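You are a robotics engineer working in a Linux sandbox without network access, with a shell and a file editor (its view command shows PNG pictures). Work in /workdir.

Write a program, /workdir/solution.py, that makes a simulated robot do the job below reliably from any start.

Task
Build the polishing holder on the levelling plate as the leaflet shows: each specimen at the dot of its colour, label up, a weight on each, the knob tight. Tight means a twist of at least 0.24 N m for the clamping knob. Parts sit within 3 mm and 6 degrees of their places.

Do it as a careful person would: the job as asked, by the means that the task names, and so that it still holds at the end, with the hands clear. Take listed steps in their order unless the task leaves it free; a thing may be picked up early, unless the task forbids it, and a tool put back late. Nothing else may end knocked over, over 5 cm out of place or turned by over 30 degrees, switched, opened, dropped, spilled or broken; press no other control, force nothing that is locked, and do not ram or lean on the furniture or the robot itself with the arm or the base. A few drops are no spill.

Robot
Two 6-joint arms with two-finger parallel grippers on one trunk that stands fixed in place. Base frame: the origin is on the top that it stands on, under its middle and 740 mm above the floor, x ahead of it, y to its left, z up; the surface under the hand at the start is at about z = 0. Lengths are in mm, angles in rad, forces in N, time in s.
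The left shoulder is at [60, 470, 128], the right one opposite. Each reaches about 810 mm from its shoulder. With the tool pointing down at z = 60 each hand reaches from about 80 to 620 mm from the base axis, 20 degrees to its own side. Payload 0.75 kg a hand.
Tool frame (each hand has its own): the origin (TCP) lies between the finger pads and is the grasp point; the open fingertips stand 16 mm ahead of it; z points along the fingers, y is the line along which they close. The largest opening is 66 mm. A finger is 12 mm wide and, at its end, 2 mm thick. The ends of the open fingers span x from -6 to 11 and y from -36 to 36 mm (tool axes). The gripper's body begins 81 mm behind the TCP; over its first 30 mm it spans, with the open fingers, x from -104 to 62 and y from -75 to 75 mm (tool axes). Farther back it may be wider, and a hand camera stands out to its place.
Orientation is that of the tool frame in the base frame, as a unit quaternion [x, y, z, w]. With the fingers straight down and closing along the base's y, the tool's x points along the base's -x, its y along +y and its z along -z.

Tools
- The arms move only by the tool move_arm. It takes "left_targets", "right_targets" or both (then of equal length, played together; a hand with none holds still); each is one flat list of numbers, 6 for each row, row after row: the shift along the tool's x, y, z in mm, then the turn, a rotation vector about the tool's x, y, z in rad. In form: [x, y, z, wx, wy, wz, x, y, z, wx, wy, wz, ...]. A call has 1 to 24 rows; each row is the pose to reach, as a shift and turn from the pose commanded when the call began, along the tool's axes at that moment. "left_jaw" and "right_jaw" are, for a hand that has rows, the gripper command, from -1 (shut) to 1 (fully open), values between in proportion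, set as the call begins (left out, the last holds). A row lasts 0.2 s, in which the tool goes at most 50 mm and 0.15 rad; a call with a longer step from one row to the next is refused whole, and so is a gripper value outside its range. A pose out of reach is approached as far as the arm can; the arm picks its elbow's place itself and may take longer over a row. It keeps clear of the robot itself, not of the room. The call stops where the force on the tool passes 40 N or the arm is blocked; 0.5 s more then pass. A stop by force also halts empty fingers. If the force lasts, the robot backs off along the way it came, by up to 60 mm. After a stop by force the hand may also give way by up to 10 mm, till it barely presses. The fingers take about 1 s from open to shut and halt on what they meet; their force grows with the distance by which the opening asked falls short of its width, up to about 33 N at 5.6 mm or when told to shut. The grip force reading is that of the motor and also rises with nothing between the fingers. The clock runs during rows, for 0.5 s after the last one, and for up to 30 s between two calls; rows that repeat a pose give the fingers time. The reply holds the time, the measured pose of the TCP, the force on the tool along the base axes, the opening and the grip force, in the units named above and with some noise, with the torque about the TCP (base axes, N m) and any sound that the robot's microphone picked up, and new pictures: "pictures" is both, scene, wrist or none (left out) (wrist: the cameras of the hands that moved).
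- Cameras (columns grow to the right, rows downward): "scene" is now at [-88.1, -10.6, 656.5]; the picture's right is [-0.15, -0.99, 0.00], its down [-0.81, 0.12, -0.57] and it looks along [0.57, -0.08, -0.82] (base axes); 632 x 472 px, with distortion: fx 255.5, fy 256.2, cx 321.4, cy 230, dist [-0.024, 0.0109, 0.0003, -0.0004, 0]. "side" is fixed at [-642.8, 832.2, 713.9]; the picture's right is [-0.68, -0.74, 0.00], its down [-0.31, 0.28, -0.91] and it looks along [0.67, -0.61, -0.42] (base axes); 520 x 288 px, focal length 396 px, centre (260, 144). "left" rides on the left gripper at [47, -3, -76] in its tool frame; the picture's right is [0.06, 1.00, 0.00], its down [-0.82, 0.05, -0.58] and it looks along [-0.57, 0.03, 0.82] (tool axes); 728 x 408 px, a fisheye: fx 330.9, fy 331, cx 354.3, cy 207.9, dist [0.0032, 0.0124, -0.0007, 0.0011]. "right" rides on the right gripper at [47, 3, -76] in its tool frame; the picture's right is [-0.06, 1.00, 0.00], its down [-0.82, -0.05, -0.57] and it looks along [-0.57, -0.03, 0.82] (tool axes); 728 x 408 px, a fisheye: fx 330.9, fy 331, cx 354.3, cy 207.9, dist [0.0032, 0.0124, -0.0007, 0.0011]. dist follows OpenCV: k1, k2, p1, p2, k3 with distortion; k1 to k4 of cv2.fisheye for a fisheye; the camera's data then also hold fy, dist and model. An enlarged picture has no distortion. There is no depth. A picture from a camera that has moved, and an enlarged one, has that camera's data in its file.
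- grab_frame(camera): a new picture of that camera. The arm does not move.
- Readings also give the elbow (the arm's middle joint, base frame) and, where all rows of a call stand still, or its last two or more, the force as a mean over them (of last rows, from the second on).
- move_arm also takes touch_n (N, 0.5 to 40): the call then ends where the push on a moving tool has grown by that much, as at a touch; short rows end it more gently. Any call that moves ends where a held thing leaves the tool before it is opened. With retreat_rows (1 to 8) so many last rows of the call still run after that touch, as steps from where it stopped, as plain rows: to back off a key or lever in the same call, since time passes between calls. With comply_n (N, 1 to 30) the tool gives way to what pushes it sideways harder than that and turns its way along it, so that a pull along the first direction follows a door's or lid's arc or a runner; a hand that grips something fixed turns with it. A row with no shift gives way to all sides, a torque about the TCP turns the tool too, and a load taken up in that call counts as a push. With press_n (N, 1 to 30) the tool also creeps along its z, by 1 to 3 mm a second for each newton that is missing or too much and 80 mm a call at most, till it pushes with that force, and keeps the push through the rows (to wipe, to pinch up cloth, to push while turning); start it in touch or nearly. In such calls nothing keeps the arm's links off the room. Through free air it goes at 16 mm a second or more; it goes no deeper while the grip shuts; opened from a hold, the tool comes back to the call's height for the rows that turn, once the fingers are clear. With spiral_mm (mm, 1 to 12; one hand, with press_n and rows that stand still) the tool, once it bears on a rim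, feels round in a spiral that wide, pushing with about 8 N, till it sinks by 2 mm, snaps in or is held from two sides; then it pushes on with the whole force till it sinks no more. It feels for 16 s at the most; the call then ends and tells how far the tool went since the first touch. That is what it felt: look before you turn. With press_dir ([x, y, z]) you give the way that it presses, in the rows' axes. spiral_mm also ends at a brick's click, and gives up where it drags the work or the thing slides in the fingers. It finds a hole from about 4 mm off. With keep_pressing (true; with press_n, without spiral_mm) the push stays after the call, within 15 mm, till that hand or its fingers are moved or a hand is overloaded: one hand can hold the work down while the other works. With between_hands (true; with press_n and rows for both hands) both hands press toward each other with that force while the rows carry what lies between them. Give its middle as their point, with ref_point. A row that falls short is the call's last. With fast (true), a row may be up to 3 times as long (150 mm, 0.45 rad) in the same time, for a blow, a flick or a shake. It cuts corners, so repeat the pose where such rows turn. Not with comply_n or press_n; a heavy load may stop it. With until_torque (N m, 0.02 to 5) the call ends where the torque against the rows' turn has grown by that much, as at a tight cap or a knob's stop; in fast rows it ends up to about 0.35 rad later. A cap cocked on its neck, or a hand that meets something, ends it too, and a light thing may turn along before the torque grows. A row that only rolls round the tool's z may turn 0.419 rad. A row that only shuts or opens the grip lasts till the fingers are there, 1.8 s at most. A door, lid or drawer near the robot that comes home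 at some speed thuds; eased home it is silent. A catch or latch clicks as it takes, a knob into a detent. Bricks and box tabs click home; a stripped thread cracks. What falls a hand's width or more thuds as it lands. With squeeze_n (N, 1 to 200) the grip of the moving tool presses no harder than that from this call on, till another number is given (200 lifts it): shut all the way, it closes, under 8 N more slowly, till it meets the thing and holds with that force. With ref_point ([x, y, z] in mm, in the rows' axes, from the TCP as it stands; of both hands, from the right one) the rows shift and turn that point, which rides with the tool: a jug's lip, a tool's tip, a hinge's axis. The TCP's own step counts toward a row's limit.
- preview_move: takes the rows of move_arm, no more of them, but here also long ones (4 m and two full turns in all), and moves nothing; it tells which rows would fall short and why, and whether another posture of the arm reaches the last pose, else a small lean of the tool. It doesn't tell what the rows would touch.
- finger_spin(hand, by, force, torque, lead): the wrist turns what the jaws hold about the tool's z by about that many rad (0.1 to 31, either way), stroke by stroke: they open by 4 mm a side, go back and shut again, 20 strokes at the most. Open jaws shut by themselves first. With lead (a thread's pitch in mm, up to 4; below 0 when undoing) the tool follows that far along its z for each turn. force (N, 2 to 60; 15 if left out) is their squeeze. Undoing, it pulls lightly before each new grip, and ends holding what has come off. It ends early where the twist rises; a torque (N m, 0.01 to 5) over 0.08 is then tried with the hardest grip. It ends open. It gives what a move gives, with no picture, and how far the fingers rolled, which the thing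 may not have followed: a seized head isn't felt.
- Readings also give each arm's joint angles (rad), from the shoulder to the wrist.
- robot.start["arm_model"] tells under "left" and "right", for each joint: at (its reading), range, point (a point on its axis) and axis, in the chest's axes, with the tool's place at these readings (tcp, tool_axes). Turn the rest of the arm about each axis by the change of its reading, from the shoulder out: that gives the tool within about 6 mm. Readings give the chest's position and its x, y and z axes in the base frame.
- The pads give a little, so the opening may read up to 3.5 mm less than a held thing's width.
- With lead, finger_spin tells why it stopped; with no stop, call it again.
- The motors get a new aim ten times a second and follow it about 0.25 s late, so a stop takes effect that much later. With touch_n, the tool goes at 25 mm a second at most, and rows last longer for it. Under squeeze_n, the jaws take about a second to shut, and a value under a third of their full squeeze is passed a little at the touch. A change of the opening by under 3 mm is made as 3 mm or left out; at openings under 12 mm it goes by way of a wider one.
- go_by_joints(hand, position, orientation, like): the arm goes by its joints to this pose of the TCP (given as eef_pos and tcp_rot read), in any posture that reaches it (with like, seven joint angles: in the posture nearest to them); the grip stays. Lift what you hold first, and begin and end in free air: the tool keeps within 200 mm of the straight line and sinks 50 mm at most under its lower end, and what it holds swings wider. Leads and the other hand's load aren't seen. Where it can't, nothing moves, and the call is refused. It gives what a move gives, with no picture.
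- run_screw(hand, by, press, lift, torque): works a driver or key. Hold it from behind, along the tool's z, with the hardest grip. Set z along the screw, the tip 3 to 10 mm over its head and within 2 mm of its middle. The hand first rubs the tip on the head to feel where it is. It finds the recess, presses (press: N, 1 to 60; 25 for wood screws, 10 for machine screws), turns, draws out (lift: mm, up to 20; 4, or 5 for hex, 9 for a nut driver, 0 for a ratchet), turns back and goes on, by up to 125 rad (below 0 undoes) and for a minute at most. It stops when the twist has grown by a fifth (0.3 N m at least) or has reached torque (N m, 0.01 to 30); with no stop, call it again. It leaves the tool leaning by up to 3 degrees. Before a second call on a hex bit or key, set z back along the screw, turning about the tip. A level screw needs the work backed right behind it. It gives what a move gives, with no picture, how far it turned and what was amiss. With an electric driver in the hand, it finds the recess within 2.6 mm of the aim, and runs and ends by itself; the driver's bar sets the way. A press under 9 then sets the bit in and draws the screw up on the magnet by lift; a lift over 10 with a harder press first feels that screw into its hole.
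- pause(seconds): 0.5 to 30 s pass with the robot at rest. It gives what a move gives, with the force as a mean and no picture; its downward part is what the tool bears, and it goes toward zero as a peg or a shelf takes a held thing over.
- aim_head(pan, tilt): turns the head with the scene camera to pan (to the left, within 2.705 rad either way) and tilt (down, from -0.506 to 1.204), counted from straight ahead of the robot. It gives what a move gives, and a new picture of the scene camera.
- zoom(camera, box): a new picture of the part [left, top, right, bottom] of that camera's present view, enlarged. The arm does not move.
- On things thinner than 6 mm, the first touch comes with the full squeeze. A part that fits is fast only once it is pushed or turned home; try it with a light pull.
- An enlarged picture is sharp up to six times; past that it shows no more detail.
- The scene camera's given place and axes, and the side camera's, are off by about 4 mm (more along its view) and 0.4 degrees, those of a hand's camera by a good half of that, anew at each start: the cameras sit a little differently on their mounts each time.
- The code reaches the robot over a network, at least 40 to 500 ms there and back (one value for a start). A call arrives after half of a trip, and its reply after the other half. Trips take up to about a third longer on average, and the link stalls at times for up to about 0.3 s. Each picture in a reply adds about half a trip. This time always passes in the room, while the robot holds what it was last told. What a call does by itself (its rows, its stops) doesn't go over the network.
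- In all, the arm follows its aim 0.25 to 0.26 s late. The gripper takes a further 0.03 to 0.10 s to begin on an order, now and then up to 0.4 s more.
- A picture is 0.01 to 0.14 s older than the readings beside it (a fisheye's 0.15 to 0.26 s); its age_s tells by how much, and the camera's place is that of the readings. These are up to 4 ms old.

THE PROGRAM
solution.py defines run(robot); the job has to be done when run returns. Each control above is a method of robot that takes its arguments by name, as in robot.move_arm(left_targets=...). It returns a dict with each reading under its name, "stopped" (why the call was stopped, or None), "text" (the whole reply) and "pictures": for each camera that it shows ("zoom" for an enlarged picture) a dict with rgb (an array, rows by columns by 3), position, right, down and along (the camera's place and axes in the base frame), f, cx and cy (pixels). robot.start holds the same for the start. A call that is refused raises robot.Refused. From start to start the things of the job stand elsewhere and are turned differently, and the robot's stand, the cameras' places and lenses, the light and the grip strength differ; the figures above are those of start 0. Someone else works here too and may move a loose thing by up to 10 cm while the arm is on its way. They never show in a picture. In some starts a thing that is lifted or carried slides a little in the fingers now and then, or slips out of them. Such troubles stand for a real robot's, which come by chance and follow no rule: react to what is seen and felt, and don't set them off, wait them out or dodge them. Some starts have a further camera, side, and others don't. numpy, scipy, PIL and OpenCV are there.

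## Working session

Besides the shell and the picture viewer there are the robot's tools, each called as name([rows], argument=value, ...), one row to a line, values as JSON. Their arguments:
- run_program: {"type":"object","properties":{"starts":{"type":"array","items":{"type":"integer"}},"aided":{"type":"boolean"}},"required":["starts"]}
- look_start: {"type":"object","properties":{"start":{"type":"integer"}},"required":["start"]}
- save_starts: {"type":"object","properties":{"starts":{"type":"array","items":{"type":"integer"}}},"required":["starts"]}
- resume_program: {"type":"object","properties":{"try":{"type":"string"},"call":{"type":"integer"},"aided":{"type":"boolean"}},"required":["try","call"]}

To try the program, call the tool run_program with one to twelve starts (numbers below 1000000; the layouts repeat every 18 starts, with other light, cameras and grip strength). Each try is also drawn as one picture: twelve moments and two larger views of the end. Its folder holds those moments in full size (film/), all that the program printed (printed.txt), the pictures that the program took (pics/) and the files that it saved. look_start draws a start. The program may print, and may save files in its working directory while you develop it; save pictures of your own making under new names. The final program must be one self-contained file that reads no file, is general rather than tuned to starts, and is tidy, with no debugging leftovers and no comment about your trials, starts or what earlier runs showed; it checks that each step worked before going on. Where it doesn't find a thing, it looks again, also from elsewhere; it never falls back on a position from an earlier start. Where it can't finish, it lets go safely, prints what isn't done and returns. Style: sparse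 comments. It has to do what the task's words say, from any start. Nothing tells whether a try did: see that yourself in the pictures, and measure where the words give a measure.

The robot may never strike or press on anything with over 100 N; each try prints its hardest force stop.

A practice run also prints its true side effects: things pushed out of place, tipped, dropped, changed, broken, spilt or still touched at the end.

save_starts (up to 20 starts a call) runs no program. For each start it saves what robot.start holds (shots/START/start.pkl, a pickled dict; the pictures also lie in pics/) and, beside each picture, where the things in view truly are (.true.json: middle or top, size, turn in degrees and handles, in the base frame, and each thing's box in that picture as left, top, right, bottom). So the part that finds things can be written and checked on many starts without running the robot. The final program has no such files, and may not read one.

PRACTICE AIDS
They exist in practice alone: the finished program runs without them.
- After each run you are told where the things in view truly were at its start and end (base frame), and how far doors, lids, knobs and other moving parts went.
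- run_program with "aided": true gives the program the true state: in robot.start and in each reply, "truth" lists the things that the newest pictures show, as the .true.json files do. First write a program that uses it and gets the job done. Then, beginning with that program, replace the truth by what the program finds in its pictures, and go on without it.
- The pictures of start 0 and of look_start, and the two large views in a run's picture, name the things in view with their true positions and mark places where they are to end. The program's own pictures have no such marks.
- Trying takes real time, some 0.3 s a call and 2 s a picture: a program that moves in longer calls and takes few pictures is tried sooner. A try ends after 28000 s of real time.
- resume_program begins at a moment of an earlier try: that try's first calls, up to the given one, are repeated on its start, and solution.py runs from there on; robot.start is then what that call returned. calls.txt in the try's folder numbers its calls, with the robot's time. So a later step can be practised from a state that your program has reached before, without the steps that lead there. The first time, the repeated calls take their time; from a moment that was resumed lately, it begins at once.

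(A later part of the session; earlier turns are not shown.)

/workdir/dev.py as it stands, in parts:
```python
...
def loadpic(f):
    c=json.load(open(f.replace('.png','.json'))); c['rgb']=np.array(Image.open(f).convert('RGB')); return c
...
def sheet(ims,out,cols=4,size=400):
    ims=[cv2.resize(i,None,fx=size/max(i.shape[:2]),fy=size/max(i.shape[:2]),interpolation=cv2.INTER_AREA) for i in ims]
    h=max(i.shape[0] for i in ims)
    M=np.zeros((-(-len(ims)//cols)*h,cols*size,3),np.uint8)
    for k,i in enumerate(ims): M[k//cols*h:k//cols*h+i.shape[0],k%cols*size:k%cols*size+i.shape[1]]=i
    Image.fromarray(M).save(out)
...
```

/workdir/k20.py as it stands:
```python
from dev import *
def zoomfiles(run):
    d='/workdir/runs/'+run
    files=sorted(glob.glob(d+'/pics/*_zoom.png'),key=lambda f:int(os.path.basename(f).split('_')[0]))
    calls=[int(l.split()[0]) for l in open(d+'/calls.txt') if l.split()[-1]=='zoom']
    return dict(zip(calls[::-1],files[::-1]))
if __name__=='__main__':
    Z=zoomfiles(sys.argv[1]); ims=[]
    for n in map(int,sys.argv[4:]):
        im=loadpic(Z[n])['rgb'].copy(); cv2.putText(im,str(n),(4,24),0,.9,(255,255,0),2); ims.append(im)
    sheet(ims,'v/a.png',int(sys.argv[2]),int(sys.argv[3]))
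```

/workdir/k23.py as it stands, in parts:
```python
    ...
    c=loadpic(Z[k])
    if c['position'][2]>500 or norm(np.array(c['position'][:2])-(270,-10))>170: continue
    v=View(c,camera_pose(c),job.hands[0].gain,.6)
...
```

run_program(starts=[3007,3008,3009,3012,3013,3014,3016,3017,3018,3019,3020,3021])

```text
start 3007: the program ran to its end; ended at 877 s after 500 calls; force stops 0; side effects: none; picture: runs/044_start3007/film.png
truly, at the start (base frame, mm): specimen disc middle [253.0, 95.0, 20.0], turned -90.0 degrees; guide disc middle [447.0, 237.0, 19.0], turned 128.0 degrees; spacer ring middle [209.0, 257.0, 14.0], turned 81.0 degrees; green specimen middle [258.0, -340.0, 20.0], turned -90.0 degrees; load weight middle [320.0, -270.0, 32.0], turned -90.0 degrees; black specimen middle [99.0, -234.0, 12.0], turned -4.0 degrees; load weight middle [320.0, -340.0, 32.0], turned -90.0 degrees; yellow specimen middle [242.0, -469.0, 20.0], turned -132.0 degrees; load weight middle [320.0, -410.0, 32.0], turned -90.0 degrees; red specimen middle [258.0, -410.0, 20.0], turned -90.0 degrees; load weight middle [397.0, -162.0, 31.0], turned 177.0 degrees; blue specimen middle [151.0, -355.0, 16.0], turned 152.0 degrees; load weight middle [418.0, -337.0, 31.0], turned -19.0 degrees; white specimen middle [258.0, -270.0, 20.0], turned -90.0 degrees; load weight middle [380.0, -410.0, 32.0], turned -90.0 degrees; clamping knob middle [294.0, 237.0, 17.0], turned -139.0 degrees
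truly, at the end (base frame, mm): specimen disc middle [270.0, -111.0, 32.0], turned -90.0 degrees; guide disc middle [270.0, -110.0, 67.0], turned 150.0 degrees; spacer ring middle [270.0, -110.0, 50.0], turned -120.0 degrees; green specimen middle [269.0, -167.0, 32.0], turned -69.0 degrees; load weight middle [319.0, -82.0, 67.0], turned 15.0 degrees; black specimen middle [319.0, -140.0, 32.0], turned 9.0 degrees; load weight middle [222.0, -82.0, 67.0], turned -77.0 degrees; yellow specimen middle [319.0, -83.0, 32.0], turned 22.0 degrees; load weight middle [270.0, -54.0, 67.0], turned -128.0 degrees; red specimen middle [270.0, -54.0, 32.0], turned -161.0 degrees; load weight middle [270.0, -167.0, 67.0], turned -175.0 degrees; blue specimen middle [221.0, -82.0, 32.0], turned -131.0 degrees; load weight middle [222.0, -139.0, 67.0], turned 9.0 degrees; white specimen middle [221.0, -138.0, 32.0], turned -74.0 degrees; load weight middle [319.0, -139.0, 67.0], turned -28.0 degrees; clamping knob middle [270.0, -110.0, 87.0], turned -35.0 degrees
Trouble: the blue specimen has moved
The holder is built.

start 3008: the program ran to its end; ended at 951 s after 520 calls; force stops 0; side effects: none; picture: runs/044_start3008/film.png
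truly, at the start (base frame, mm): specimen disc middle [210.0, 189.0, 20.0], turned -92.0 degrees; guide disc middle [435.0, 311.0, 19.0], turned -120.0 degrees; spacer ring middle [213.0, 349.0, 14.0], turned 31.0 degrees; green specimen middle [225.0, -238.0, 20.0], turned -168.0 degrees; load weight middle [320.0, -170.0, 32.0], turned -90.0 degrees; black specimen middle [118.0, -156.0, 12.0], turned 150.0 degrees; load weight middle [320.0, -240.0, 32.0], turned -90.0 degrees; yellow specimen middle [205.0, -383.0, 20.0], turned 104.0 degrees; load weight middle [320.0, -310.0, 32.0], turned -90.0 degrees; red specimen middle [295.0, -377.0, 20.0], turned -88.0 degrees; load weight middle [380.0, -170.0, 32.0], turned -90.0 degrees; blue specimen middle [88.0, -244.0, 12.0], turned 32.0 degrees; load weight middle [462.0, -264.0, 31.0], turned -57.0 degrees; white specimen middle [274.0, -161.0, 20.0], turned 75.0 degrees; load weight middle [360.0, -386.0, 31.0], turned -114.0 degrees; clamping knob middle [274.0, 380.0, 14.0], turned 136.0 degrees
truly, at the end (base frame, mm): specimen disc middle [270.0, -10.0, 32.0], turned -89.0 degrees; guide disc middle [270.0, -10.0, 67.0], turned -150.0 degrees; spacer ring middle [270.0, -11.0, 50.0], turned 3.0 degrees; green specimen middle [270.0, -66.0, 32.0], turned -151.0 degrees; load weight middle [270.0, 45.0, 67.0], turned 141.0 degrees; black specimen middle [319.0, -38.0, 32.0], turned -178.0 degrees; load weight middle [318.0, -39.0, 67.0], turned -58.0 degrees; yellow specimen middle [318.0, 18.0, 32.0], turned -157.0 degrees; load weight middle [221.0, -38.0, 67.0], turned -53.0 degrees; red specimen middle [270.0, 46.0, 32.0], turned 164.0 degrees; load weight middle [319.0, 17.0, 67.0], turned 64.0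 degrees; blue specimen middle [221.0, 18.0, 32.0], turned -24.0 degrees; load weight middle [222.0, 18.0, 67.0], turned 51.0 degrees; white specimen middle [222.0, -39.0, 32.0], turned 131.0 degrees; load weight middle [269.0, -66.0, 67.0], turned -65.0 degrees; clamping knob middle [270.0, -10.0, 87.0], turned -109.0 degrees
The holder is built.

start 3009: the program ran to its end; ended at 1074 s after 541 calls; force stops 0; side effects: none; picture: runs/044_start3009/film.png
truly, at the start (base frame, mm): specimen disc middle [213.0, 145.0, 20.0], turned 167.0 degrees; guide disc middle [494.0, 270.0, 18.0], turned 147.0 degrees; spacer ring middle [230.0, 295.0, 14.0], turned 163.0 degrees; green specimen middle [263.0, -282.0, 20.0], turned 92.0 degrees; load weight middle [320.0, -220.0, 32.0], turned -90.0 degrees; black specimen middle [177.0, -190.0, 20.0], turned -58.0 degrees; load weight middle [320.0, -290.0, 32.0], turned -90.0 degrees; yellow specimen middle [209.0, -340.0, 20.0], turned -17.0 degrees; load weight middle [311.0, -431.0, 31.0], turned 16.0 degrees; red specimen middle [261.0, -404.0, 20.0], turned -143.0 degrees; load weight middle [460.0, -247.0, 31.0], turned 159.0 degrees; blue specimen middle [189.0, -271.0, 20.0], turned 12.0 degrees; load weight middle [380.0, -290.0, 32.0], turned -90.0 degrees; white specimen middle [258.0, -220.0, 20.0], turned -90.0 degrees; load weight middle [460.0, -355.0, 31.0], turned -127.0 degrees; clamping knob middle [339.0, 181.0, 17.0], turned -78.0 degrees
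truly, at the end (base frame, mm): specimen disc middle [270.0, -61.0, 32.0], turned 89.0 degrees; guide disc middle [270.0, -61.0, 67.0], turned 90.0 degrees; spacer ring middle [270.0, -61.0, 50.0], turned 34.0 degrees; green specimen middle [269.0, -117.0, 32.0], turned 116.0 degrees; load weight middle [319.0, -34.0, 67.0], turned 3.0 degrees; black specimen middle [318.0, -89.0, 32.0], turned -30.0 degrees; load weight middle [271.0, -5.0, 67.0], turned -153.0 degrees; yellow specimen middle [318.0, -33.0, 32.0], turned 97.0 degrees; load weight middle [318.0, -89.0, 67.0], turned 82.0 degrees; red specimen middle [271.0, -5.0, 32.0], turned 78.0 degrees; load weight middle [269.0, -117.0, 67.0], turned -177.0 degrees; blue specimen middle [221.0, -32.0, 32.0], turned -20.0 degrees; load weight middle [221.0, -33.0, 67.0], turned -77.0 degrees; white specimen middle [221.0, -89.0, 32.0], turned -63.0 degrees; load weight middle [221.0, -89.0, 67.0], turned -71.0 degrees; clamping knob middle [270.0, -61.0, 87.0], turned -120.0 degrees
Trouble: the left arm stopped: stopped in row 7 (left hand): the held thing left the tool; the commanded pose is now the measured one
Trouble: the fingers missed the red specimen
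The holder is built.

start 3012: the program ran to its end; ended at 933 s after 548 calls; force stops 0; side effects: none; picture: runs/044_start3012/film.png
truly, at the start (base frame, mm): specimen disc middle [253.0, 195.0, 20.0], turned -90.0 degrees; guide disc middle [461.0, 348.0, 19.0], turned -49.0 degrees; spacer ring middle [53.0, 158.0, 6.0], turned -97.0 degrees; green specimen middle [226.0, -288.0, 20.0], turned -32.0 degrees; load weight middle [316.0, -134.0, 31.0], turned 65.0 degrees; black specimen middle [111.0, -38.0, 12.0], turned -43.0 degrees; load weight middle [320.0, -240.0, 32.0], turned -90.0 degrees; yellow specimen middle [178.0, -350.0, 20.0], turned -118.0 degrees; load weight middle [340.0, -371.0, 31.0], turned 98.0 degrees; red specimen middle [276.0, -360.0, 20.0], turned -56.0 degrees; load weight middle [458.0, -164.0, 31.0], turned -53.0 degrees; blue specimen middle [122.0, -286.0, 12.0], turned -102.0 degrees; load weight middle [437.0, -277.0, 31.0], turned -161.0 degrees; white specimen middle [266.0, -172.0, 20.0], turned 86.0 degrees; load weight middle [407.0, -342.0, 31.0], turned 70.0 degrees; clamping knob middle [244.0, 334.0, 17.0], turned 66.0 degrees
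truly, at the end (base frame, mm): specimen disc middle [270.0, -10.0, 32.0], turned -90.0 degrees; guide disc middle [270.0, -10.0, 67.0], turned -90.0 degrees; spacer ring middle [270.0, -10.0, 50.0], turned -86.0 degrees; green specimen middle [270.0, -67.0, 32.0], turned -19.0 degrees; load weight middle [319.0, 18.0, 67.0], turned -142.0 degrees; black specimen middle [318.0, -39.0, 32.0], turned 45.0 degrees; load weight middle [270.0, 46.0, 67.0], turned 137.0 degrees; yellow specimen middle [319.0, 18.0, 32.0], turned 0.0 degrees; load weight middle [270.0, -66.0, 67.0], turned 135.0 degrees; red specimen middle [270.0, 46.0, 32.0], turned -161.0 degrees; load weight middle [319.0, -39.0, 67.0], turned 169.0 degrees; blue specimen middle [221.0, 18.0, 32.0], turned -176.0 degrees; load weight middle [221.0, -39.0, 67.0], turned -124.0 degrees; white specimen middle [222.0, -38.0, 32.0], turned 108.0 degrees; load weight middle [222.0, 17.0, 67.0], turned 82.0 degrees; clamping knob middle [270.0, -10.0, 87.0], turned 29.0 degrees
Trouble: the blue specimen has moved
The holder is built.

start 3013: the program ran to its end; ended at 973 s after 480 calls; force stops 0; side effects: none; picture: runs/044_start3013/film.png
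truly, at the start (base frame, mm): specimen disc middle [212.0, 253.0, 20.0], turned 180.0 degrees; guide disc middle [471.0, 367.0, 19.0], turned 71.0 degrees; spacer ring middle [237.0, 426.0, 12.0], turned -98.0 degrees; green specimen middle [258.0, -190.0, 20.0], turned -90.0 degrees; load weight middle [320.0, -120.0, 32.0], turned -90.0 degrees; black specimen middle [188.0, -168.0, 20.0], turned 162.0 degrees; load weight middle [320.0, -190.0, 32.0], turned -90.0 degrees; yellow specimen middle [154.0, -305.0, 17.0], turned -52.0 degrees; load weight middle [331.0, -336.0, 31.0], turned -138.0 degrees; red specimen middle [216.0, -351.0, 17.0], turned -60.0 degrees; load weight middle [359.0, -86.0, 31.0], turned 92.0 degrees; blue specimen middle [46.0, -169.0, 12.0], turned -76.0 degrees; load weight middle [432.0, -228.0, 31.0], turned -9.0 degrees; white specimen middle [258.0, -120.0, 20.0], turned -90.0 degrees; load weight middle [427.0, -306.0, 31.0], turned 25.0 degrees; clamping knob middle [285.0, 375.0, 17.0], turned -90.0 degrees
truly, at the end (base frame, mm): specimen disc middle [270.0, 40.0, 32.0], turned 150.0 degrees; guide disc middle [270.0, 40.0, 67.0], turned 30.0 degrees; spacer ring middle [270.0, 40.0, 50.0], turned -102.0 degrees; green specimen middle [270.0, -17.0, 32.0], turned -86.0 degrees; load weight middle [271.0, 96.0, 67.0], turned 179.0 degrees; black specimen middle [319.0, 11.0, 32.0], turned -156.0 degrees; load weight middle [222.0, 69.0, 67.0], turned -95.0 degrees; yellow specimen middle [319.0, 68.0, 32.0], turned 144.0 degrees; load weight middle [319.0, 68.0, 67.0], turned 40.0 degrees; red specimen middle [270.0, 96.0, 32.0], turned 117.0 degrees; load weight middle [318.0, 12.0, 67.0], turned 109.0 degrees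; blue specimen middle [221.0, 68.0, 32.0], turned -91.0 degrees; load weight middle [222.0, 13.0, 67.0], turned 39.0 degrees; white specimen middle [221.0, 12.0, 32.0], turned -65.0 degrees; load weight middle [270.0, -16.0, 67.0], turned 67.0 degrees; clamping knob middle [270.0, 40.0, 87.0], turned -144.0 degrees
Trouble: the right arm stopped: stopped in row 6 (right hand): the held thing left the tool; the commanded pose is now the measured one
The holder is built.

start 3014: the program ran to its end; ended at 994 s after 499 calls; force stops 0; side effects: none; picture: runs/044_start3014/film.png
truly, at the start (base frame, mm): specimen disc middle [253.0, 245.0, 20.0], turned -90.0 degrees; guide disc middle [403.0, 338.0, 19.0], turned -90.0 degrees; spacer ring middle [109.0, 287.0, 6.0], turned -122.0 degrees; green specimen middle [258.0, -190.0, 20.0], turned -90.0 degrees; load weight middle [320.0, -120.0, 32.0], turned -90.0 degrees; black specimen middle [144.0, -161.0, 12.0], turned -85.0 degrees; load weight middle [320.0, -190.0, 32.0], turned -90.0 degrees; yellow specimen middle [45.0, -247.0, 12.0], turned -47.0 degrees; load weight middle [320.0, -260.0, 32.0], turned -90.0 degrees; red specimen middle [287.0, -311.0, 20.0], turned -66.0 degrees; load weight middle [434.0, -121.0, 31.0], turned -135.0 degrees; blue specimen middle [203.0, -235.0, 20.0], turned -141.0 degrees; load weight middle [400.0, -209.0, 32.0], turned -72.0 degrees; white specimen middle [258.0, -120.0, 20.0], turned -90.0 degrees; load weight middle [400.0, -351.0, 23.0], turned 176.0 degrees; clamping knob middle [285.0, 375.0, 17.0], turned -90.0 degrees
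truly, at the end (base frame, mm): specimen disc middle [270.0, 40.0, 32.0], turned -91.0 degrees; guide disc middle [270.0, 40.0, 67.0], turned -150.0 degrees; spacer ring middle [269.0, 40.0, 50.0], turned -113.0 degrees; green specimen middle [269.0, -16.0, 32.0], turned -86.0 degrees; load weight middle [270.0, 97.0, 67.0], turned 68.0 degrees; black specimen middle [318.0, 12.0, 32.0], turned -59.0 degrees; load weight middle [222.0, 68.0, 67.0], turned -94.0 degrees; yellow specimen middle [319.0, 68.0, 32.0], turned 61.0 degrees; load weight middle [318.0, 12.0, 67.0], turned -50.0 degrees; red specimen middle [271.0, 96.0, 32.0], turned 147.0 degrees; load weight middle [221.0, 13.0, 67.0], turned -111.0 degrees; blue specimen middle [222.0, 69.0, 32.0], turned -132.0 degrees; load weight middle [270.0, -16.0, 67.0], turned -41.0 degrees; white specimen middle [221.0, 13.0, 32.0], turned -66.0 degrees; load weight middle [318.0, 69.0, 67.0], turned 24.0 degrees; clamping knob middle [270.0, 40.0, 87.0], turned 167.0 degrees
The holder is built.

start 3016: the program ran to its end; ended at 1209 s after 594 calls; force stops 0; side effects: none; picture: runs/044_start3016/film.png
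truly, at the start (base frame, mm): specimen disc middle [253.0, 95.0, 20.0], turned -90.0 degrees; guide disc middle [459.0, 187.0, 19.0], turned 94.0 degrees; spacer ring middle [335.0, 281.0, 11.0], turned -98.0 degrees; green specimen middle [258.0, -340.0, 20.0], turned -90.0 degrees; load weight middle [280.0, -293.0, 20.0], turned 143.0 degrees; black specimen middle [41.0, -133.0, 12.0], turned -146.0 degrees; load weight middle [320.0, -340.0, 32.0], turned -90.0 degrees; yellow specimen middle [14.0, -284.0, 12.0], turned 163.0 degrees; load weight middle [294.0, -393.0, 31.0], turned 48.0 degrees; red specimen middle [276.0, -463.0, 20.0], turned -55.0 degrees; load weight middle [408.0, -213.0, 31.0], turned 71.0 degrees; blue specimen middle [190.0, -290.0, 20.0], turned 98.0 degrees; load weight middle [380.0, -340.0, 32.0], turned -90.0 degrees; white specimen middle [252.0, -269.0, 20.0], turned -91.0 degrees; load weight middle [422.0, -405.0, 31.0], turned 109.0 degrees; clamping knob middle [261.0, 257.0, 17.0], turned -44.0 degrees
truly, at the end (base frame, mm): specimen disc middle [270.0, -110.0, 32.0], turned -90.0 degrees; guide disc middle [270.0, -110.0, 67.0], turned 90.0 degrees; spacer ring middle [270.0, -111.0, 50.0], turned 126.0 degrees; green specimen middle [270.0, -166.0, 32.0], turned -62.0 degrees; load weight middle [319.0, -82.0, 67.0], turned 86.0 degrees; black specimen middle [319.0, -139.0, 32.0], turned -109.0 degrees; load weight middle [318.0, -138.0, 67.0], turned -36.0 degrees; yellow specimen middle [319.0, -82.0, 32.0], turned -146.0 degrees; load weight middle [270.0, -53.0, 67.0], turned 167.0 degrees; red specimen middle [270.0, -54.0, 32.0], turned -123.0 degrees; load weight middle [269.0, -166.0, 67.0], turned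 87.0 degrees; blue specimen middle [221.0, -82.0, 32.0], turned 63.0 degrees; load weight middle [221.0, -82.0, 67.0], turned -88.0 degrees; white specimen middle [221.0, -139.0, 32.0], turned -30.0 degrees; load weight middle [221.0, -138.0, 67.0], turned 161.0 degrees; clamping knob middle [270.0, -110.0, 87.0], turned 154.0 degrees
Trouble: the clamping knob is not where it was
Trouble: the right arm stopped: stopped in row 7 (right hand): the held thing left the tool; the commanded pose is now the measured one
Trouble: the right arm stopped: stopped in row 7 (right hand): the held thing left the tool; the commanded pose is now the measured one
The holder is built.

start 3017: the program ran to its end; ended at 842 s after 517 calls; force stops 0; side effects: none; picture: runs/044_start3017/film.png
truly, at the start (base frame, mm): specimen disc middle [253.0, 195.0, 20.0], turned -90.0 degrees; guide disc middle [438.0, 362.0, 19.0], turned -1.0 degrees; spacer ring middle [5.0, 140.0, 6.0], turned -19.0 degrees; green specimen middle [258.0, -240.0, 20.0], turned -90.0 degrees; load weight middle [320.0, -170.0, 32.0], turned -90.0 degrees; black specimen middle [151.0, -153.0, 16.0], turned 10.0 degrees; load weight middle [320.0, -240.0, 32.0], turned -90.0 degrees; yellow specimen middle [27.0, -282.0, 12.0], turned -153.0 degrees; load weight middle [303.0, -345.0, 31.0], turned 156.0 degrees; red specimen middle [258.0, -310.0, 20.0], turned -90.0 degrees; load weight middle [406.0, -180.0, 31.0], turned -122.0 degrees; blue specimen middle [62.0, -215.0, 12.0], turned -51.0 degrees; load weight middle [415.0, -256.0, 31.0], turned -48.0 degrees; white specimen middle [222.0, -181.0, 20.0], turned 25.0 degrees; load weight middle [348.0, -350.0, 31.0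], turned 70.0 degrees; clamping knob middle [269.0, 342.0, 17.0], turned -67.0 degrees
truly, at the end (base frame, mm): specimen disc middle [270.0, -10.0, 32.0], turned -90.0 degrees; guide disc middle [270.0, -11.0, 67.0], turned -30.0 degrees; spacer ring middle [270.0, -10.0, 50.0], turned -16.0 degrees; green specimen middle [269.0, -66.0, 32.0], turned -78.0 degrees; load weight middle [270.0, 45.0, 67.0], turned 35.0 degrees; black specimen middle [318.0, -39.0, 32.0], turned -61.0 degrees; load weight middle [319.0, 18.0, 67.0], turned 49.0 degrees; load weight middle [269.0, -67.0, 67.0], turned -179.0 degrees; red specimen middle [270.0, 47.0, 32.0], turned 154.0 degrees; load weight middle [318.0, -39.0, 67.0], turned -89.0 degrees; blue specimen middle [221.0, 18.0, 32.0], turned -114.0 degrees; load weight middle [221.0, 18.0, 67.0], turned -50.0 degrees; white specimen middle [222.0, -38.0, 32.0], turned 47.0 degrees; load weight middle [221.0, -38.0, 67.0], turned 117.0 degrees; clamping knob middle [270.0, -10.0, 87.0], turned -112.0 degrees
Trouble: the yellow specimen has moved
The holder is built.

start 3018: the program ran to its end; ended at 1109 s after 527 calls; force stops 0; side effects: none; picture: runs/044_start3018/film.png
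truly, at the start (base frame, mm): specimen disc middle [253.0, 195.0, 20.0], turned -90.0 degrees; guide disc middle [403.0, 288.0, 19.0], turned -90.0 degrees; spacer ring middle [6.0, 266.0, 6.0], turned -121.0 degrees; green specimen middle [219.0, -245.0, 20.0], turned 52.0 degrees; load weight middle [320.0, -170.0, 32.0], turned -90.0 degrees; black specimen middle [122.0, -115.0, 12.0], turned -69.0 degrees; load weight middle [320.0, -240.0, 32.0], turned -90.0 degrees; yellow specimen middle [47.0, -271.0, 12.0], turned -173.0 degrees; load weight middle [286.0, -356.0, 31.0], turned 168.0 degrees; red specimen middle [216.0, -336.0, 20.0], turned -72.0 degrees; load weight middle [498.0, -160.0, 12.0], turned -158.0 degrees; blue specimen middle [36.0, -81.0, 12.0], turned 100.0 degrees; load weight middle [380.0, -240.0, 32.0], turned -90.0 degrees; white specimen middle [202.0, -174.0, 20.0], turned 152.0 degrees; load weight middle [380.0, -310.0, 32.0], turned -90.0 degrees; clamping knob middle [283.0, 367.0, 17.0], turned -148.0 degrees
truly, at the end (base frame, mm): specimen disc middle [270.0, -10.0, 32.0], turned -90.0 degrees; guide disc middle [270.0, -10.0, 67.0], turned -150.0 degrees; spacer ring middle [270.0, -11.0, 50.0], turned -73.0 degrees; green specimen middle [269.0, -67.0, 32.0], turned 58.0 degrees; load weight middle [319.0, 18.0, 67.0], turned 53.0 degrees; black specimen middle [318.0, -39.0, 32.0], turned -44.0 degrees; load weight middle [318.0, -39.0, 67.0], turned -65.0 degrees; yellow specimen middle [318.0, 18.0, 32.0], turned -76.0 degrees; load weight middle [221.0, 18.0, 67.0], turned -173.0 degrees; red specimen middle [270.0, 45.0, 32.0], turned 151.0 degrees; load weight middle [271.0, 45.0, 67.0], turned 123.0 degrees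; blue specimen middle [221.0, 18.0, 32.0], turned 119.0 degrees; load weight middle [221.0, -39.0, 67.0], turned -49.0 degrees; white specimen middle [222.0, -39.0, 32.0], turned 176.0 degrees; load weight middle [269.0, -67.0, 67.0], turned -59.0 degrees; clamping knob middle [270.0, -10.0, 87.0], turned -177.0 degrees
Trouble: the fingers are held up by something
The holder is built.

start 3019: the program ran to its end; ended at 1031 s after 519 calls; force stops 0; side effects: none; picture: runs/044_start3019/film.png
truly, at the start (base frame, mm): specimen disc middle [253.0, 195.0, 20.0], turned -90.0 degrees; guide disc middle [470.0, 328.0, 19.0], turned -82.0 degrees; spacer ring middle [94.0, 192.0, 6.0], turned -91.0 degrees; green specimen middle [258.0, -240.0, 20.0], turned -90.0 degrees; load weight middle [320.0, -170.0, 32.0], turned -90.0 degrees; black specimen middle [41.0, -115.0, 12.0], turned -70.0 degrees; load weight middle [320.0, -240.0, 32.0], turned -90.0 degrees; yellow specimen middle [236.0, -361.0, 20.0], turned 169.0 degrees; load weight middle [314.0, -352.0, 31.0], turned -178.0 degrees; red specimen middle [258.0, -310.0, 20.0], turned -90.0 degrees; load weight middle [371.0, -85.0, 31.0], turned 173.0 degrees; blue specimen middle [48.0, -309.0, 12.0], turned 94.0 degrees; load weight middle [380.0, -240.0, 32.0], turned -90.0 degrees; white specimen middle [258.0, -170.0, 20.0], turned -90.0 degrees; load weight middle [512.0, -314.0, 12.0], turned -46.0 degrees; clamping knob middle [325.0, 382.0, 13.0], turned -126.0 degrees
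truly, at the end (base frame, mm): specimen disc middle [270.0, -10.0, 32.0], turned -89.0 degrees; guide disc middle [270.0, -10.0, 67.0], turned -150.0 degrees; spacer ring middle [270.0, -11.0, 50.0], turned -70.0 degrees; green specimen middle [270.0, -67.0, 32.0], turned -67.0 degrees; load weight middle [319.0, 18.0, 67.0], turned 37.0 degrees; black specimen middle [319.0, -38.0, 32.0], turned -39.0 degrees; load weight middle [221.0, 17.0, 67.0], turned -91.0 degrees; yellow specimen middle [319.0, 18.0, 32.0], turned -67.0 degrees; load weight middle [221.0, -39.0, 67.0], turned -153.0 degrees; red specimen middle [270.0, 46.0, 32.0], turned 162.0 degrees; load weight middle [270.0, 45.0, 67.0], turned -34.0 degrees; blue specimen middle [221.0, 17.0, 32.0], turned 7.0 degrees; load weight middle [270.0, -67.0, 67.0], turned -47.0 degrees; white specimen middle [222.0, -39.0, 32.0], turned -63.0 degrees; load weight middle [318.0, -39.0, 67.0], turned -107.0 degrees; clamping knob middle [270.0, -10.0, 87.0], turned -75.0 degrees
The holder is built.

start 3020: the program ran to its end; ended at 854 s after 470 calls; force stops 0; side effects: none; picture: runs/044_start3020/film.png
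truly, at the start (base frame, mm): specimen disc middle [253.0, 195.0, 20.0], turned -90.0 degrees; guide disc middle [462.0, 286.0, 19.0], turned -93.0 degrees; spacer ring middle [67.0, 262.0, 6.0], turned 19.0 degrees; green specimen middle [265.0, -293.0, 20.0], turned -41.0 degrees; load weight middle [319.0, -134.0, 31.0], turned -176.0 degrees; black specimen middle [72.0, -148.0, 12.0], turned 27.0 degrees; load weight middle [320.0, -240.0, 32.0], turned -90.0 degrees; yellow specimen middle [14.0, -237.0, 12.0], turned 2.0 degrees; load weight middle [339.0, -385.0, 31.0], turned -39.0 degrees; red specimen middle [261.0, -353.0, 20.0], turned 61.0 degrees; load weight middle [431.0, -211.0, 31.0], turned -25.0 degrees; blue specimen middle [206.0, -262.0, 20.0], turned 104.0 degrees; load weight middle [441.0, -263.0, 31.0], turned 53.0 degrees; white specimen middle [258.0, -170.0, 20.0], turned -90.0 degrees; load weight middle [418.0, -320.0, 31.0], turned -152.0 degrees; clamping knob middle [272.0, 319.0, 17.0], turned 142.0 degrees
truly, at the end (base frame, mm): specimen disc middle [270.0, -10.0, 32.0], turned -90.0 degrees; guide disc middle [270.0, -10.0, 67.0], turned -150.0 degrees; spacer ring middle [270.0, -11.0, 50.0], turned 48.0 degrees; green specimen middle [270.0, -67.0, 32.0], turned 25.0 degrees; load weight middle [270.0, -66.0, 67.0], turned -147.0 degrees; black specimen middle [319.0, -38.0, 32.0], turned 47.0 degrees; load weight middle [319.0, 19.0, 67.0], turned 60.0 degrees; yellow specimen middle [319.0, 18.0, 32.0], turned 64.0 degrees; load weight middle [271.0, 46.0, 67.0], turned -121.0 degrees; red specimen middle [270.0, 46.0, 32.0], turned -24.0 degrees; load weight middle [221.0, 18.0, 67.0], turned -14.0 degrees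; blue specimen middle [221.0, 18.0, 32.0], turned 77.0 degrees; load weight middle [318.0, -39.0, 67.0], turned 105.0 degrees; white specimen middle [221.0, -39.0, 32.0], turned -68.0 degrees; load weight middle [221.0, -38.0, 67.0], turned -116.0 degrees; clamping knob middle [270.0, -10.0, 87.0], turned 120.0 degrees
The holder is built.

start 3021: the program ran to its end; ended at 934 s after 503 calls; force stops 0; side effects: none; picture: runs/044_start3021/film.png
truly, at the start (base frame, mm): specimen disc middle [253.0, 195.0, 20.0], turned -90.0 degrees; guide disc middle [461.0, 364.0, 19.0], turned -112.0 degrees; spacer ring middle [93.0, 147.0, 6.0], turned -21.0 degrees; green specimen middle [216.0, -241.0, 20.0], turned 54.0 degrees; load weight middle [344.0, -96.0, 33.0], turned 15.0 degrees; black specimen middle [66.0, -56.0, 12.0], turned 174.0 degrees; load weight middle [320.0, -240.0, 32.0], turned -90.0 degrees; yellow specimen middle [99.0, -291.0, 12.0], turned -73.0 degrees; load weight middle [320.0, -310.0, 32.0], turned -90.0 degrees; red specimen middle [189.0, -342.0, 20.0], turned 9.0 degrees; load weight middle [472.0, -137.0, 20.0], turned -23.0 degrees; blue specimen middle [55.0, -165.0, 12.0], turned -175.0 degrees; load weight middle [380.0, -240.0, 32.0], turned -90.0 degrees; white specimen middle [258.0, -170.0, 20.0], turned -90.0 degrees; load weight middle [380.0, -310.0, 32.0], turned -90.0 degrees; clamping knob middle [296.0, 349.0, 17.0], turned 67.0 degrees
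truly, at the end (base frame, mm): specimen disc middle [270.0, -11.0, 32.0], turned -90.0 degrees; guide disc middle [270.0, -10.0, 67.0], turned -150.0 degrees; spacer ring middle [270.0, -10.0, 50.0], turned 7.0 degrees; green specimen middle [270.0, -67.0, 32.0], turned 61.0 degrees; load weight middle [318.0, -38.0, 67.0], turned -124.0 degrees; black specimen middle [318.0, -39.0, 32.0], turned -49.0 degrees; load weight middle [318.0, 18.0, 67.0], turned 60.0 degrees; yellow specimen middle [319.0, 17.0, 32.0], turned -2.0 degrees; load weight middle [270.0, -67.0, 67.0], turned -38.0 degrees; red specimen middle [270.0, 45.0, 32.0], turned -118.0 degrees; load weight middle [221.0, 18.0, 67.0], turned 161.0 degrees; blue specimen middle [221.0, 18.0, 32.0], turned 138.0 degrees; load weight middle [270.0, 46.0, 67.0], turned 153.0 degrees; white specimen middle [222.0, -39.0, 32.0], turned -60.0 degrees; load weight middle [221.0, -39.0, 67.0], turned -44.0 degrees; clamping knob middle [270.0, -10.0, 87.0], turned 27.0 degrees
The holder is built.
```

```bash
cd /workdir; export OMP_NUM_THREADS=1; cp solution.py /tmp/solution_final_044.py; cat > k26.py <<'E'
# last scene zoom of the holder in each try of a batch
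from k20 import *
ims=[]
for d in sorted(glob.glob(f'runs/{sys.argv[1]}_*')):
    Z=zoomfiles(os.path.basename(d)); im=loadpic(Z[max(Z)])['rgb'].copy()
    cv2.putText(im,d[-4:],(4,30),0,1.1,(255,255,0),2); ims.append(im)
sheet(ims,'v/a.png',4,460)
E
python3 k26.py 044; ls -la v/a.png
```

```text
-rw-r--r-- 1 agent agent 2210492 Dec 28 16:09 v/a.png
```

View /workdir/runs/044_start3017/film.png

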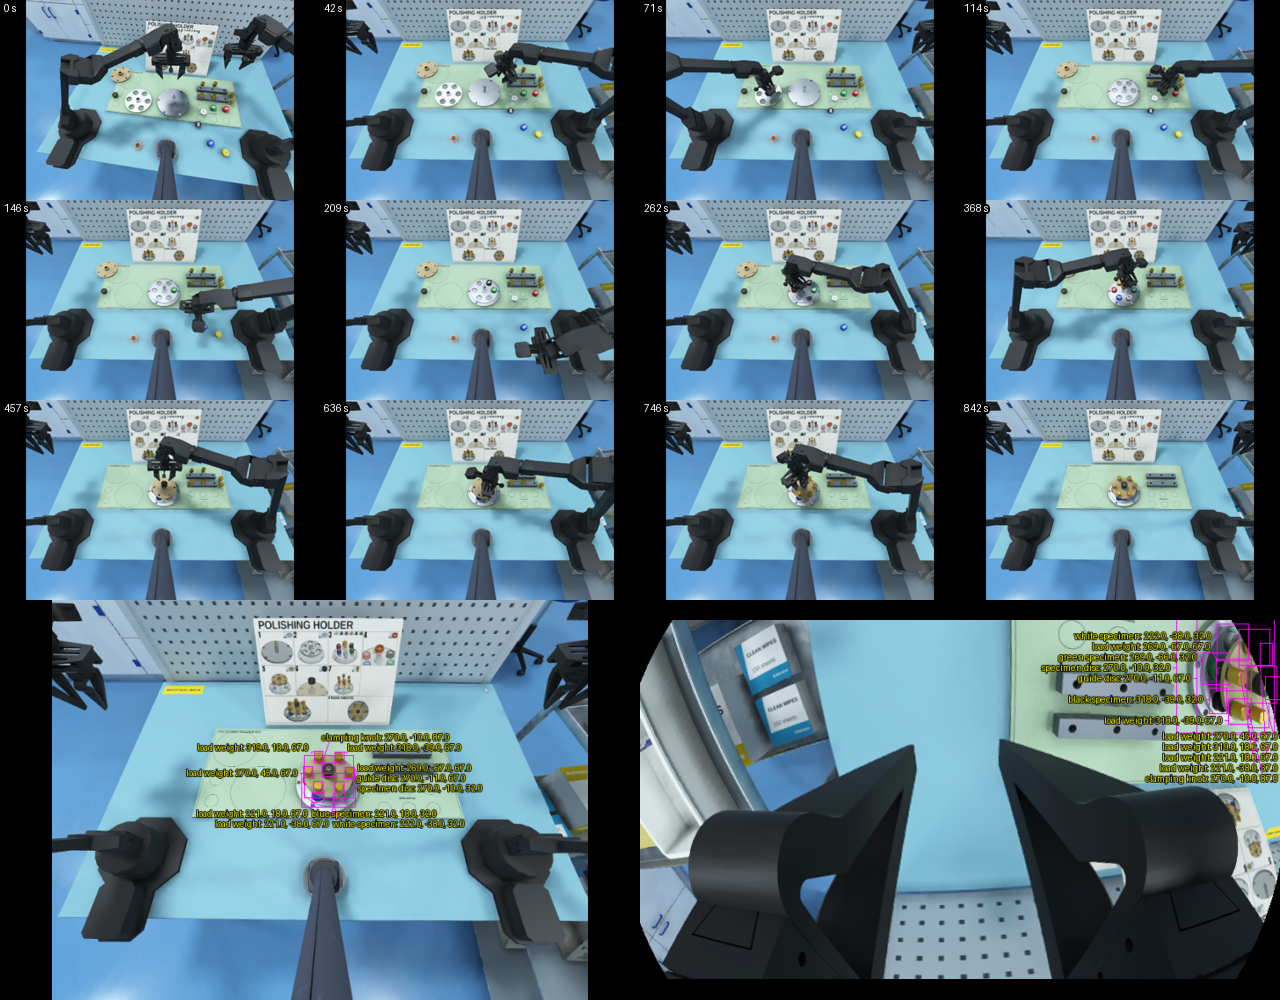

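```bash
cd /workdir; export OMP_NUM_THREADS=1; cp v/a.png v/ends.png; cat > k27.py <<'E'
# holder close-up just before the guide disc, for each try of a batch
from k20 import *
ims=[]
for d in sorted(glob.glob(f'runs/{sys.argv[1]}_*')):
    Z=zoomfiles(os.path.basename(d)); last=loadpic(Z[max(Z)]); best=None
    for n,f in sorted(Z.items()):
        c=loadpic(f)
        if c['rgb'].shape==last['rgb'].shape and abs(c['f']-last['f'])<.03*last['f'] and norm(np.subtract(c['position'],last['position']))<5 and abs(c['cx']-last['cx'])<25 and abs(c['cy']-last['cy'])<25:
            h,w=c['rgb'].shape[:2]; hsv=cv2.cvtColor(np.ascontiguousarray(c['rgb'][h//5:-h//5,w//5:-w//5]),cv2.COLOR_RGB2HSV)
            blue=((hsv[...,0]>103)&(hsv[...,0]<125)&(hsv[...,1]>140)).sum()
            if best is None or blue>.85*best[0]: best=max(blue,best[0] if best else 0),n,c['rgb'].copy()
    im=best[2]; cv2.putText(im,f'{d[-4:]} #{best[1]}',(4,30),0,1.1,(255,255,0),2); ims.append(im)
sheet(ims,'v/a.png',4,460)
E
python3 k27.py 044; ls -la v/a.png v/ends.png
```

```text
-rw-r--r-- 1 agent agent 2305904 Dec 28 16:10 v/a.png
-rw-r--r-- 1 agent agent 2210492 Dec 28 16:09 v/ends.png
```

View /workdir/v/a.png

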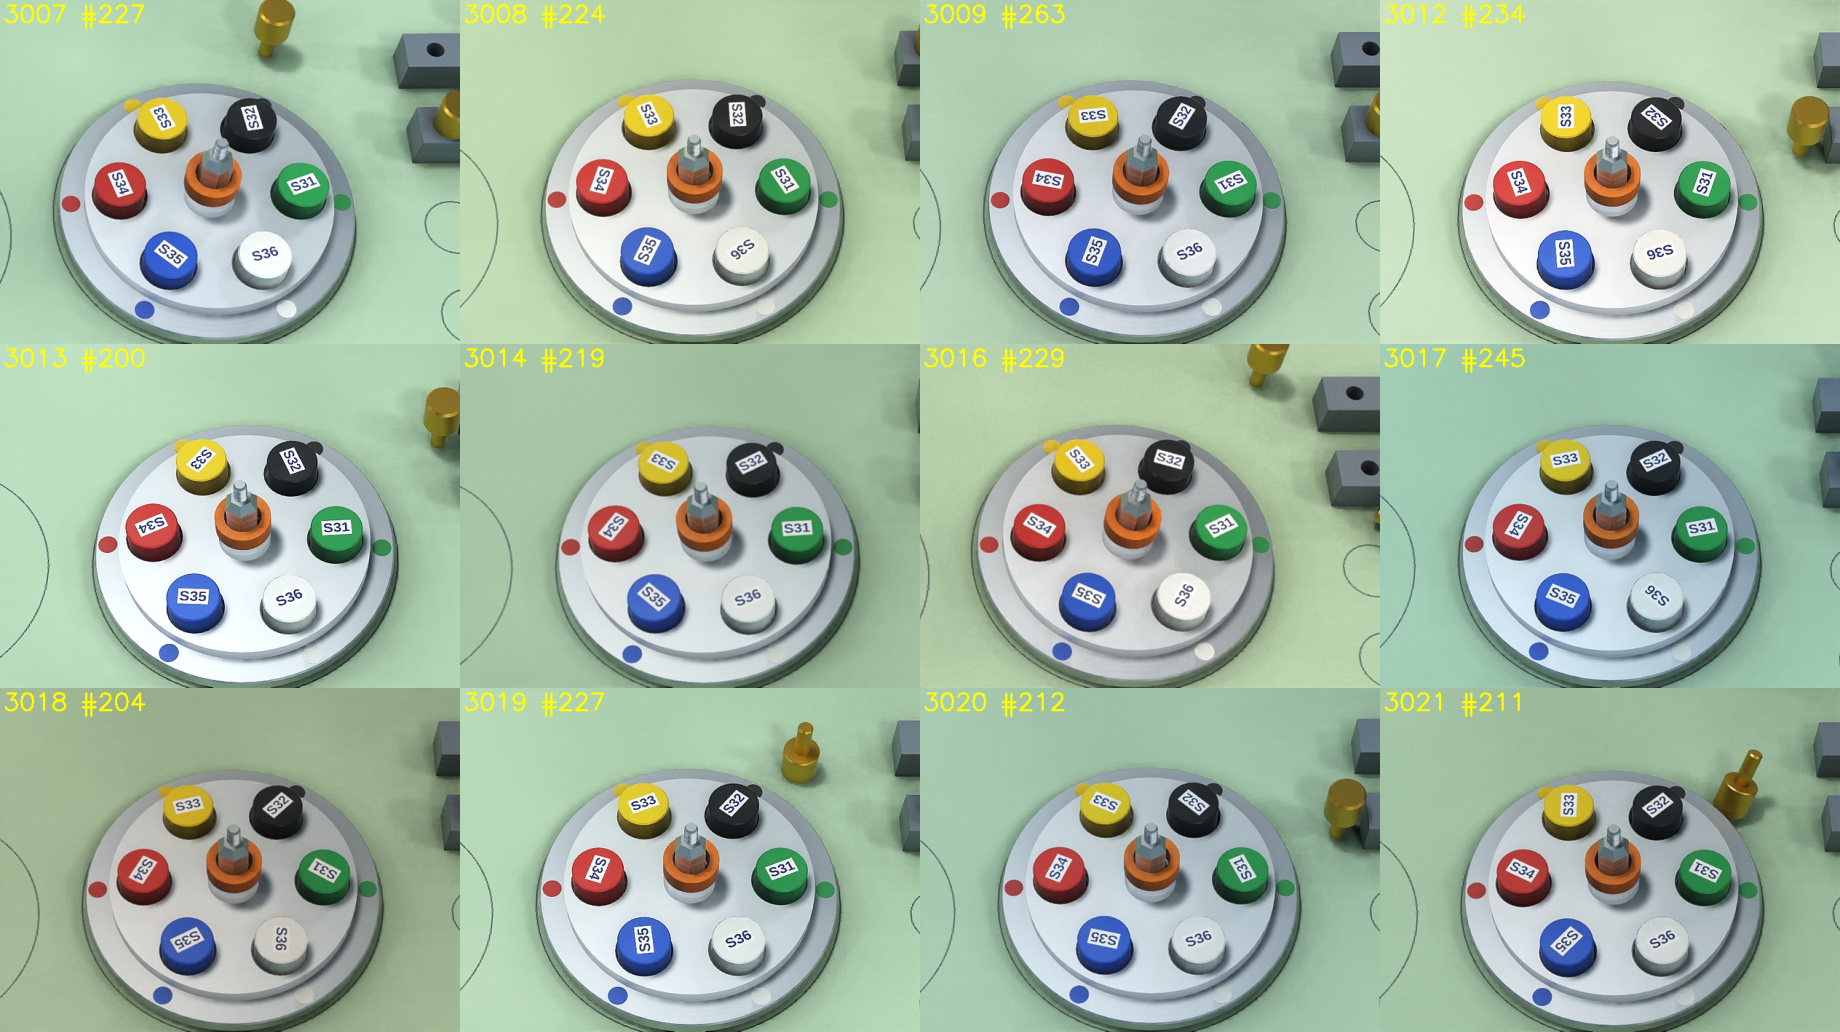

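View /workdir/v/ends.png

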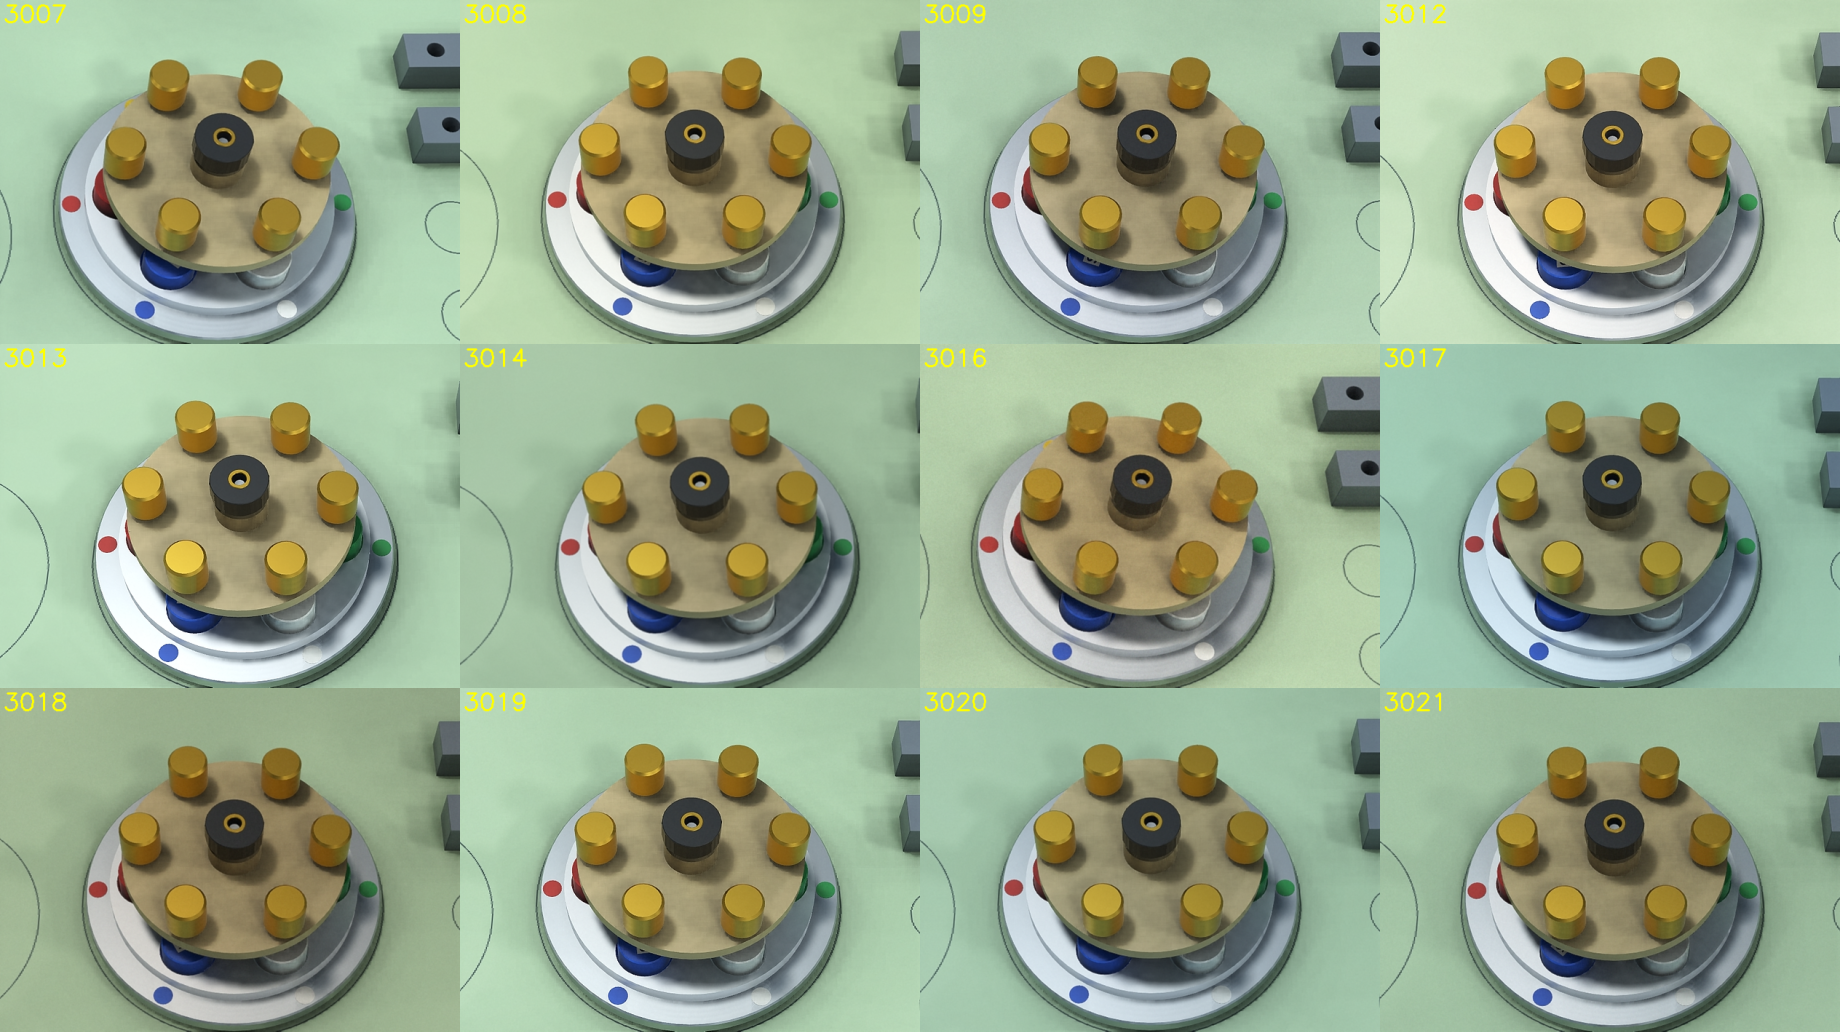

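```bash
cd /workdir; export OMP_NUM_THREADS=1; python3 - <<'E'
import glob
for s in (3009,3018,3016,3013):
    L=[l.split() for l in open(f'runs/044_start{s}/calls.txt')]
    out=[];run=0
    for i,l in enumerate(L):
        run=run+1 if l[-1]=='zoom' else 0
        if run==6: out.append((int(l[0])-5,l[1]))
    print(s,out)
E
sed -n 1,3p runs/044_start3018/calls.txt
```

```text
3009 [(6, '15.1'), (58, '125.5'), (162, '328.3')]
3018 [(7, '19.5'), (371, '778.5')]
3016 [(6, '12.7'), (257, '512.0'), (467, '968.1'), (509, '1037.2')]
3013 [(6, '14.8'), (386, '788.8')]
1 1.0 s go_by_joints
2 6.7 s move_arm
3 9.1 s move_arm
```

```bash
cd /workdir; export OMP_NUM_THREADS=1; sed -n 355,372p runs/044_start3018/calls.txt | tr '\n' ';'; echo; sed -n 148,163p runs/044_start3009/calls.txt | tr '\n' ';'; echo; python3 - <<'E'
from k20 import *
ims=[]
for run,n,k in (('044_start3018',371,3),('044_start3009',162,3)):
    Z=zoomfiles(run)
    for m in [m for m in sorted(Z) if m<n][-k:]:
        im=loadpic(Z[m])['rgb'].copy(); cv2.putText(im,f'{run[-4:]} #{m}',(4,30),0,1.1,(255,255,0),2); ims.append(im)
sheet(ims,'v/a.png',3,560)
E
```

```text
355 739.0 s move_arm;356 740.3 s move_arm;357 742.0 s move_arm;358 743.4 s move_arm;359 743.9 s zoom;360 746.9 s move_arm;361 751.7 s go_by_joints;362 754.8 s move_arm;363 755.3 s zoom;364 758.4 s move_arm;365 758.8 s zoom;366 761.7 s move_arm;367 763.6 s move_arm;368 765.6 s move_arm;369 768.6 s move_arm;370 773.4 s move_arm;371 773.8 s zoom;372 774.9 s zoom;
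148 295.9 s move_arm;149 296.2 s zoom;150 300.6 s move_arm;151 301.0 s zoom;152 303.9 s move_arm;153 304.3 s zoom;154 307.2 s move_arm;155 309.2 s move_arm;156 309.6 s zoom;157 312.1 s move_arm;158 313.8 s move_arm;159 315.5 s move_arm;160 318.4 s move_arm;161 321.1 s move_arm;162 321.5 s zoom;163 322.5 s zoom;
```

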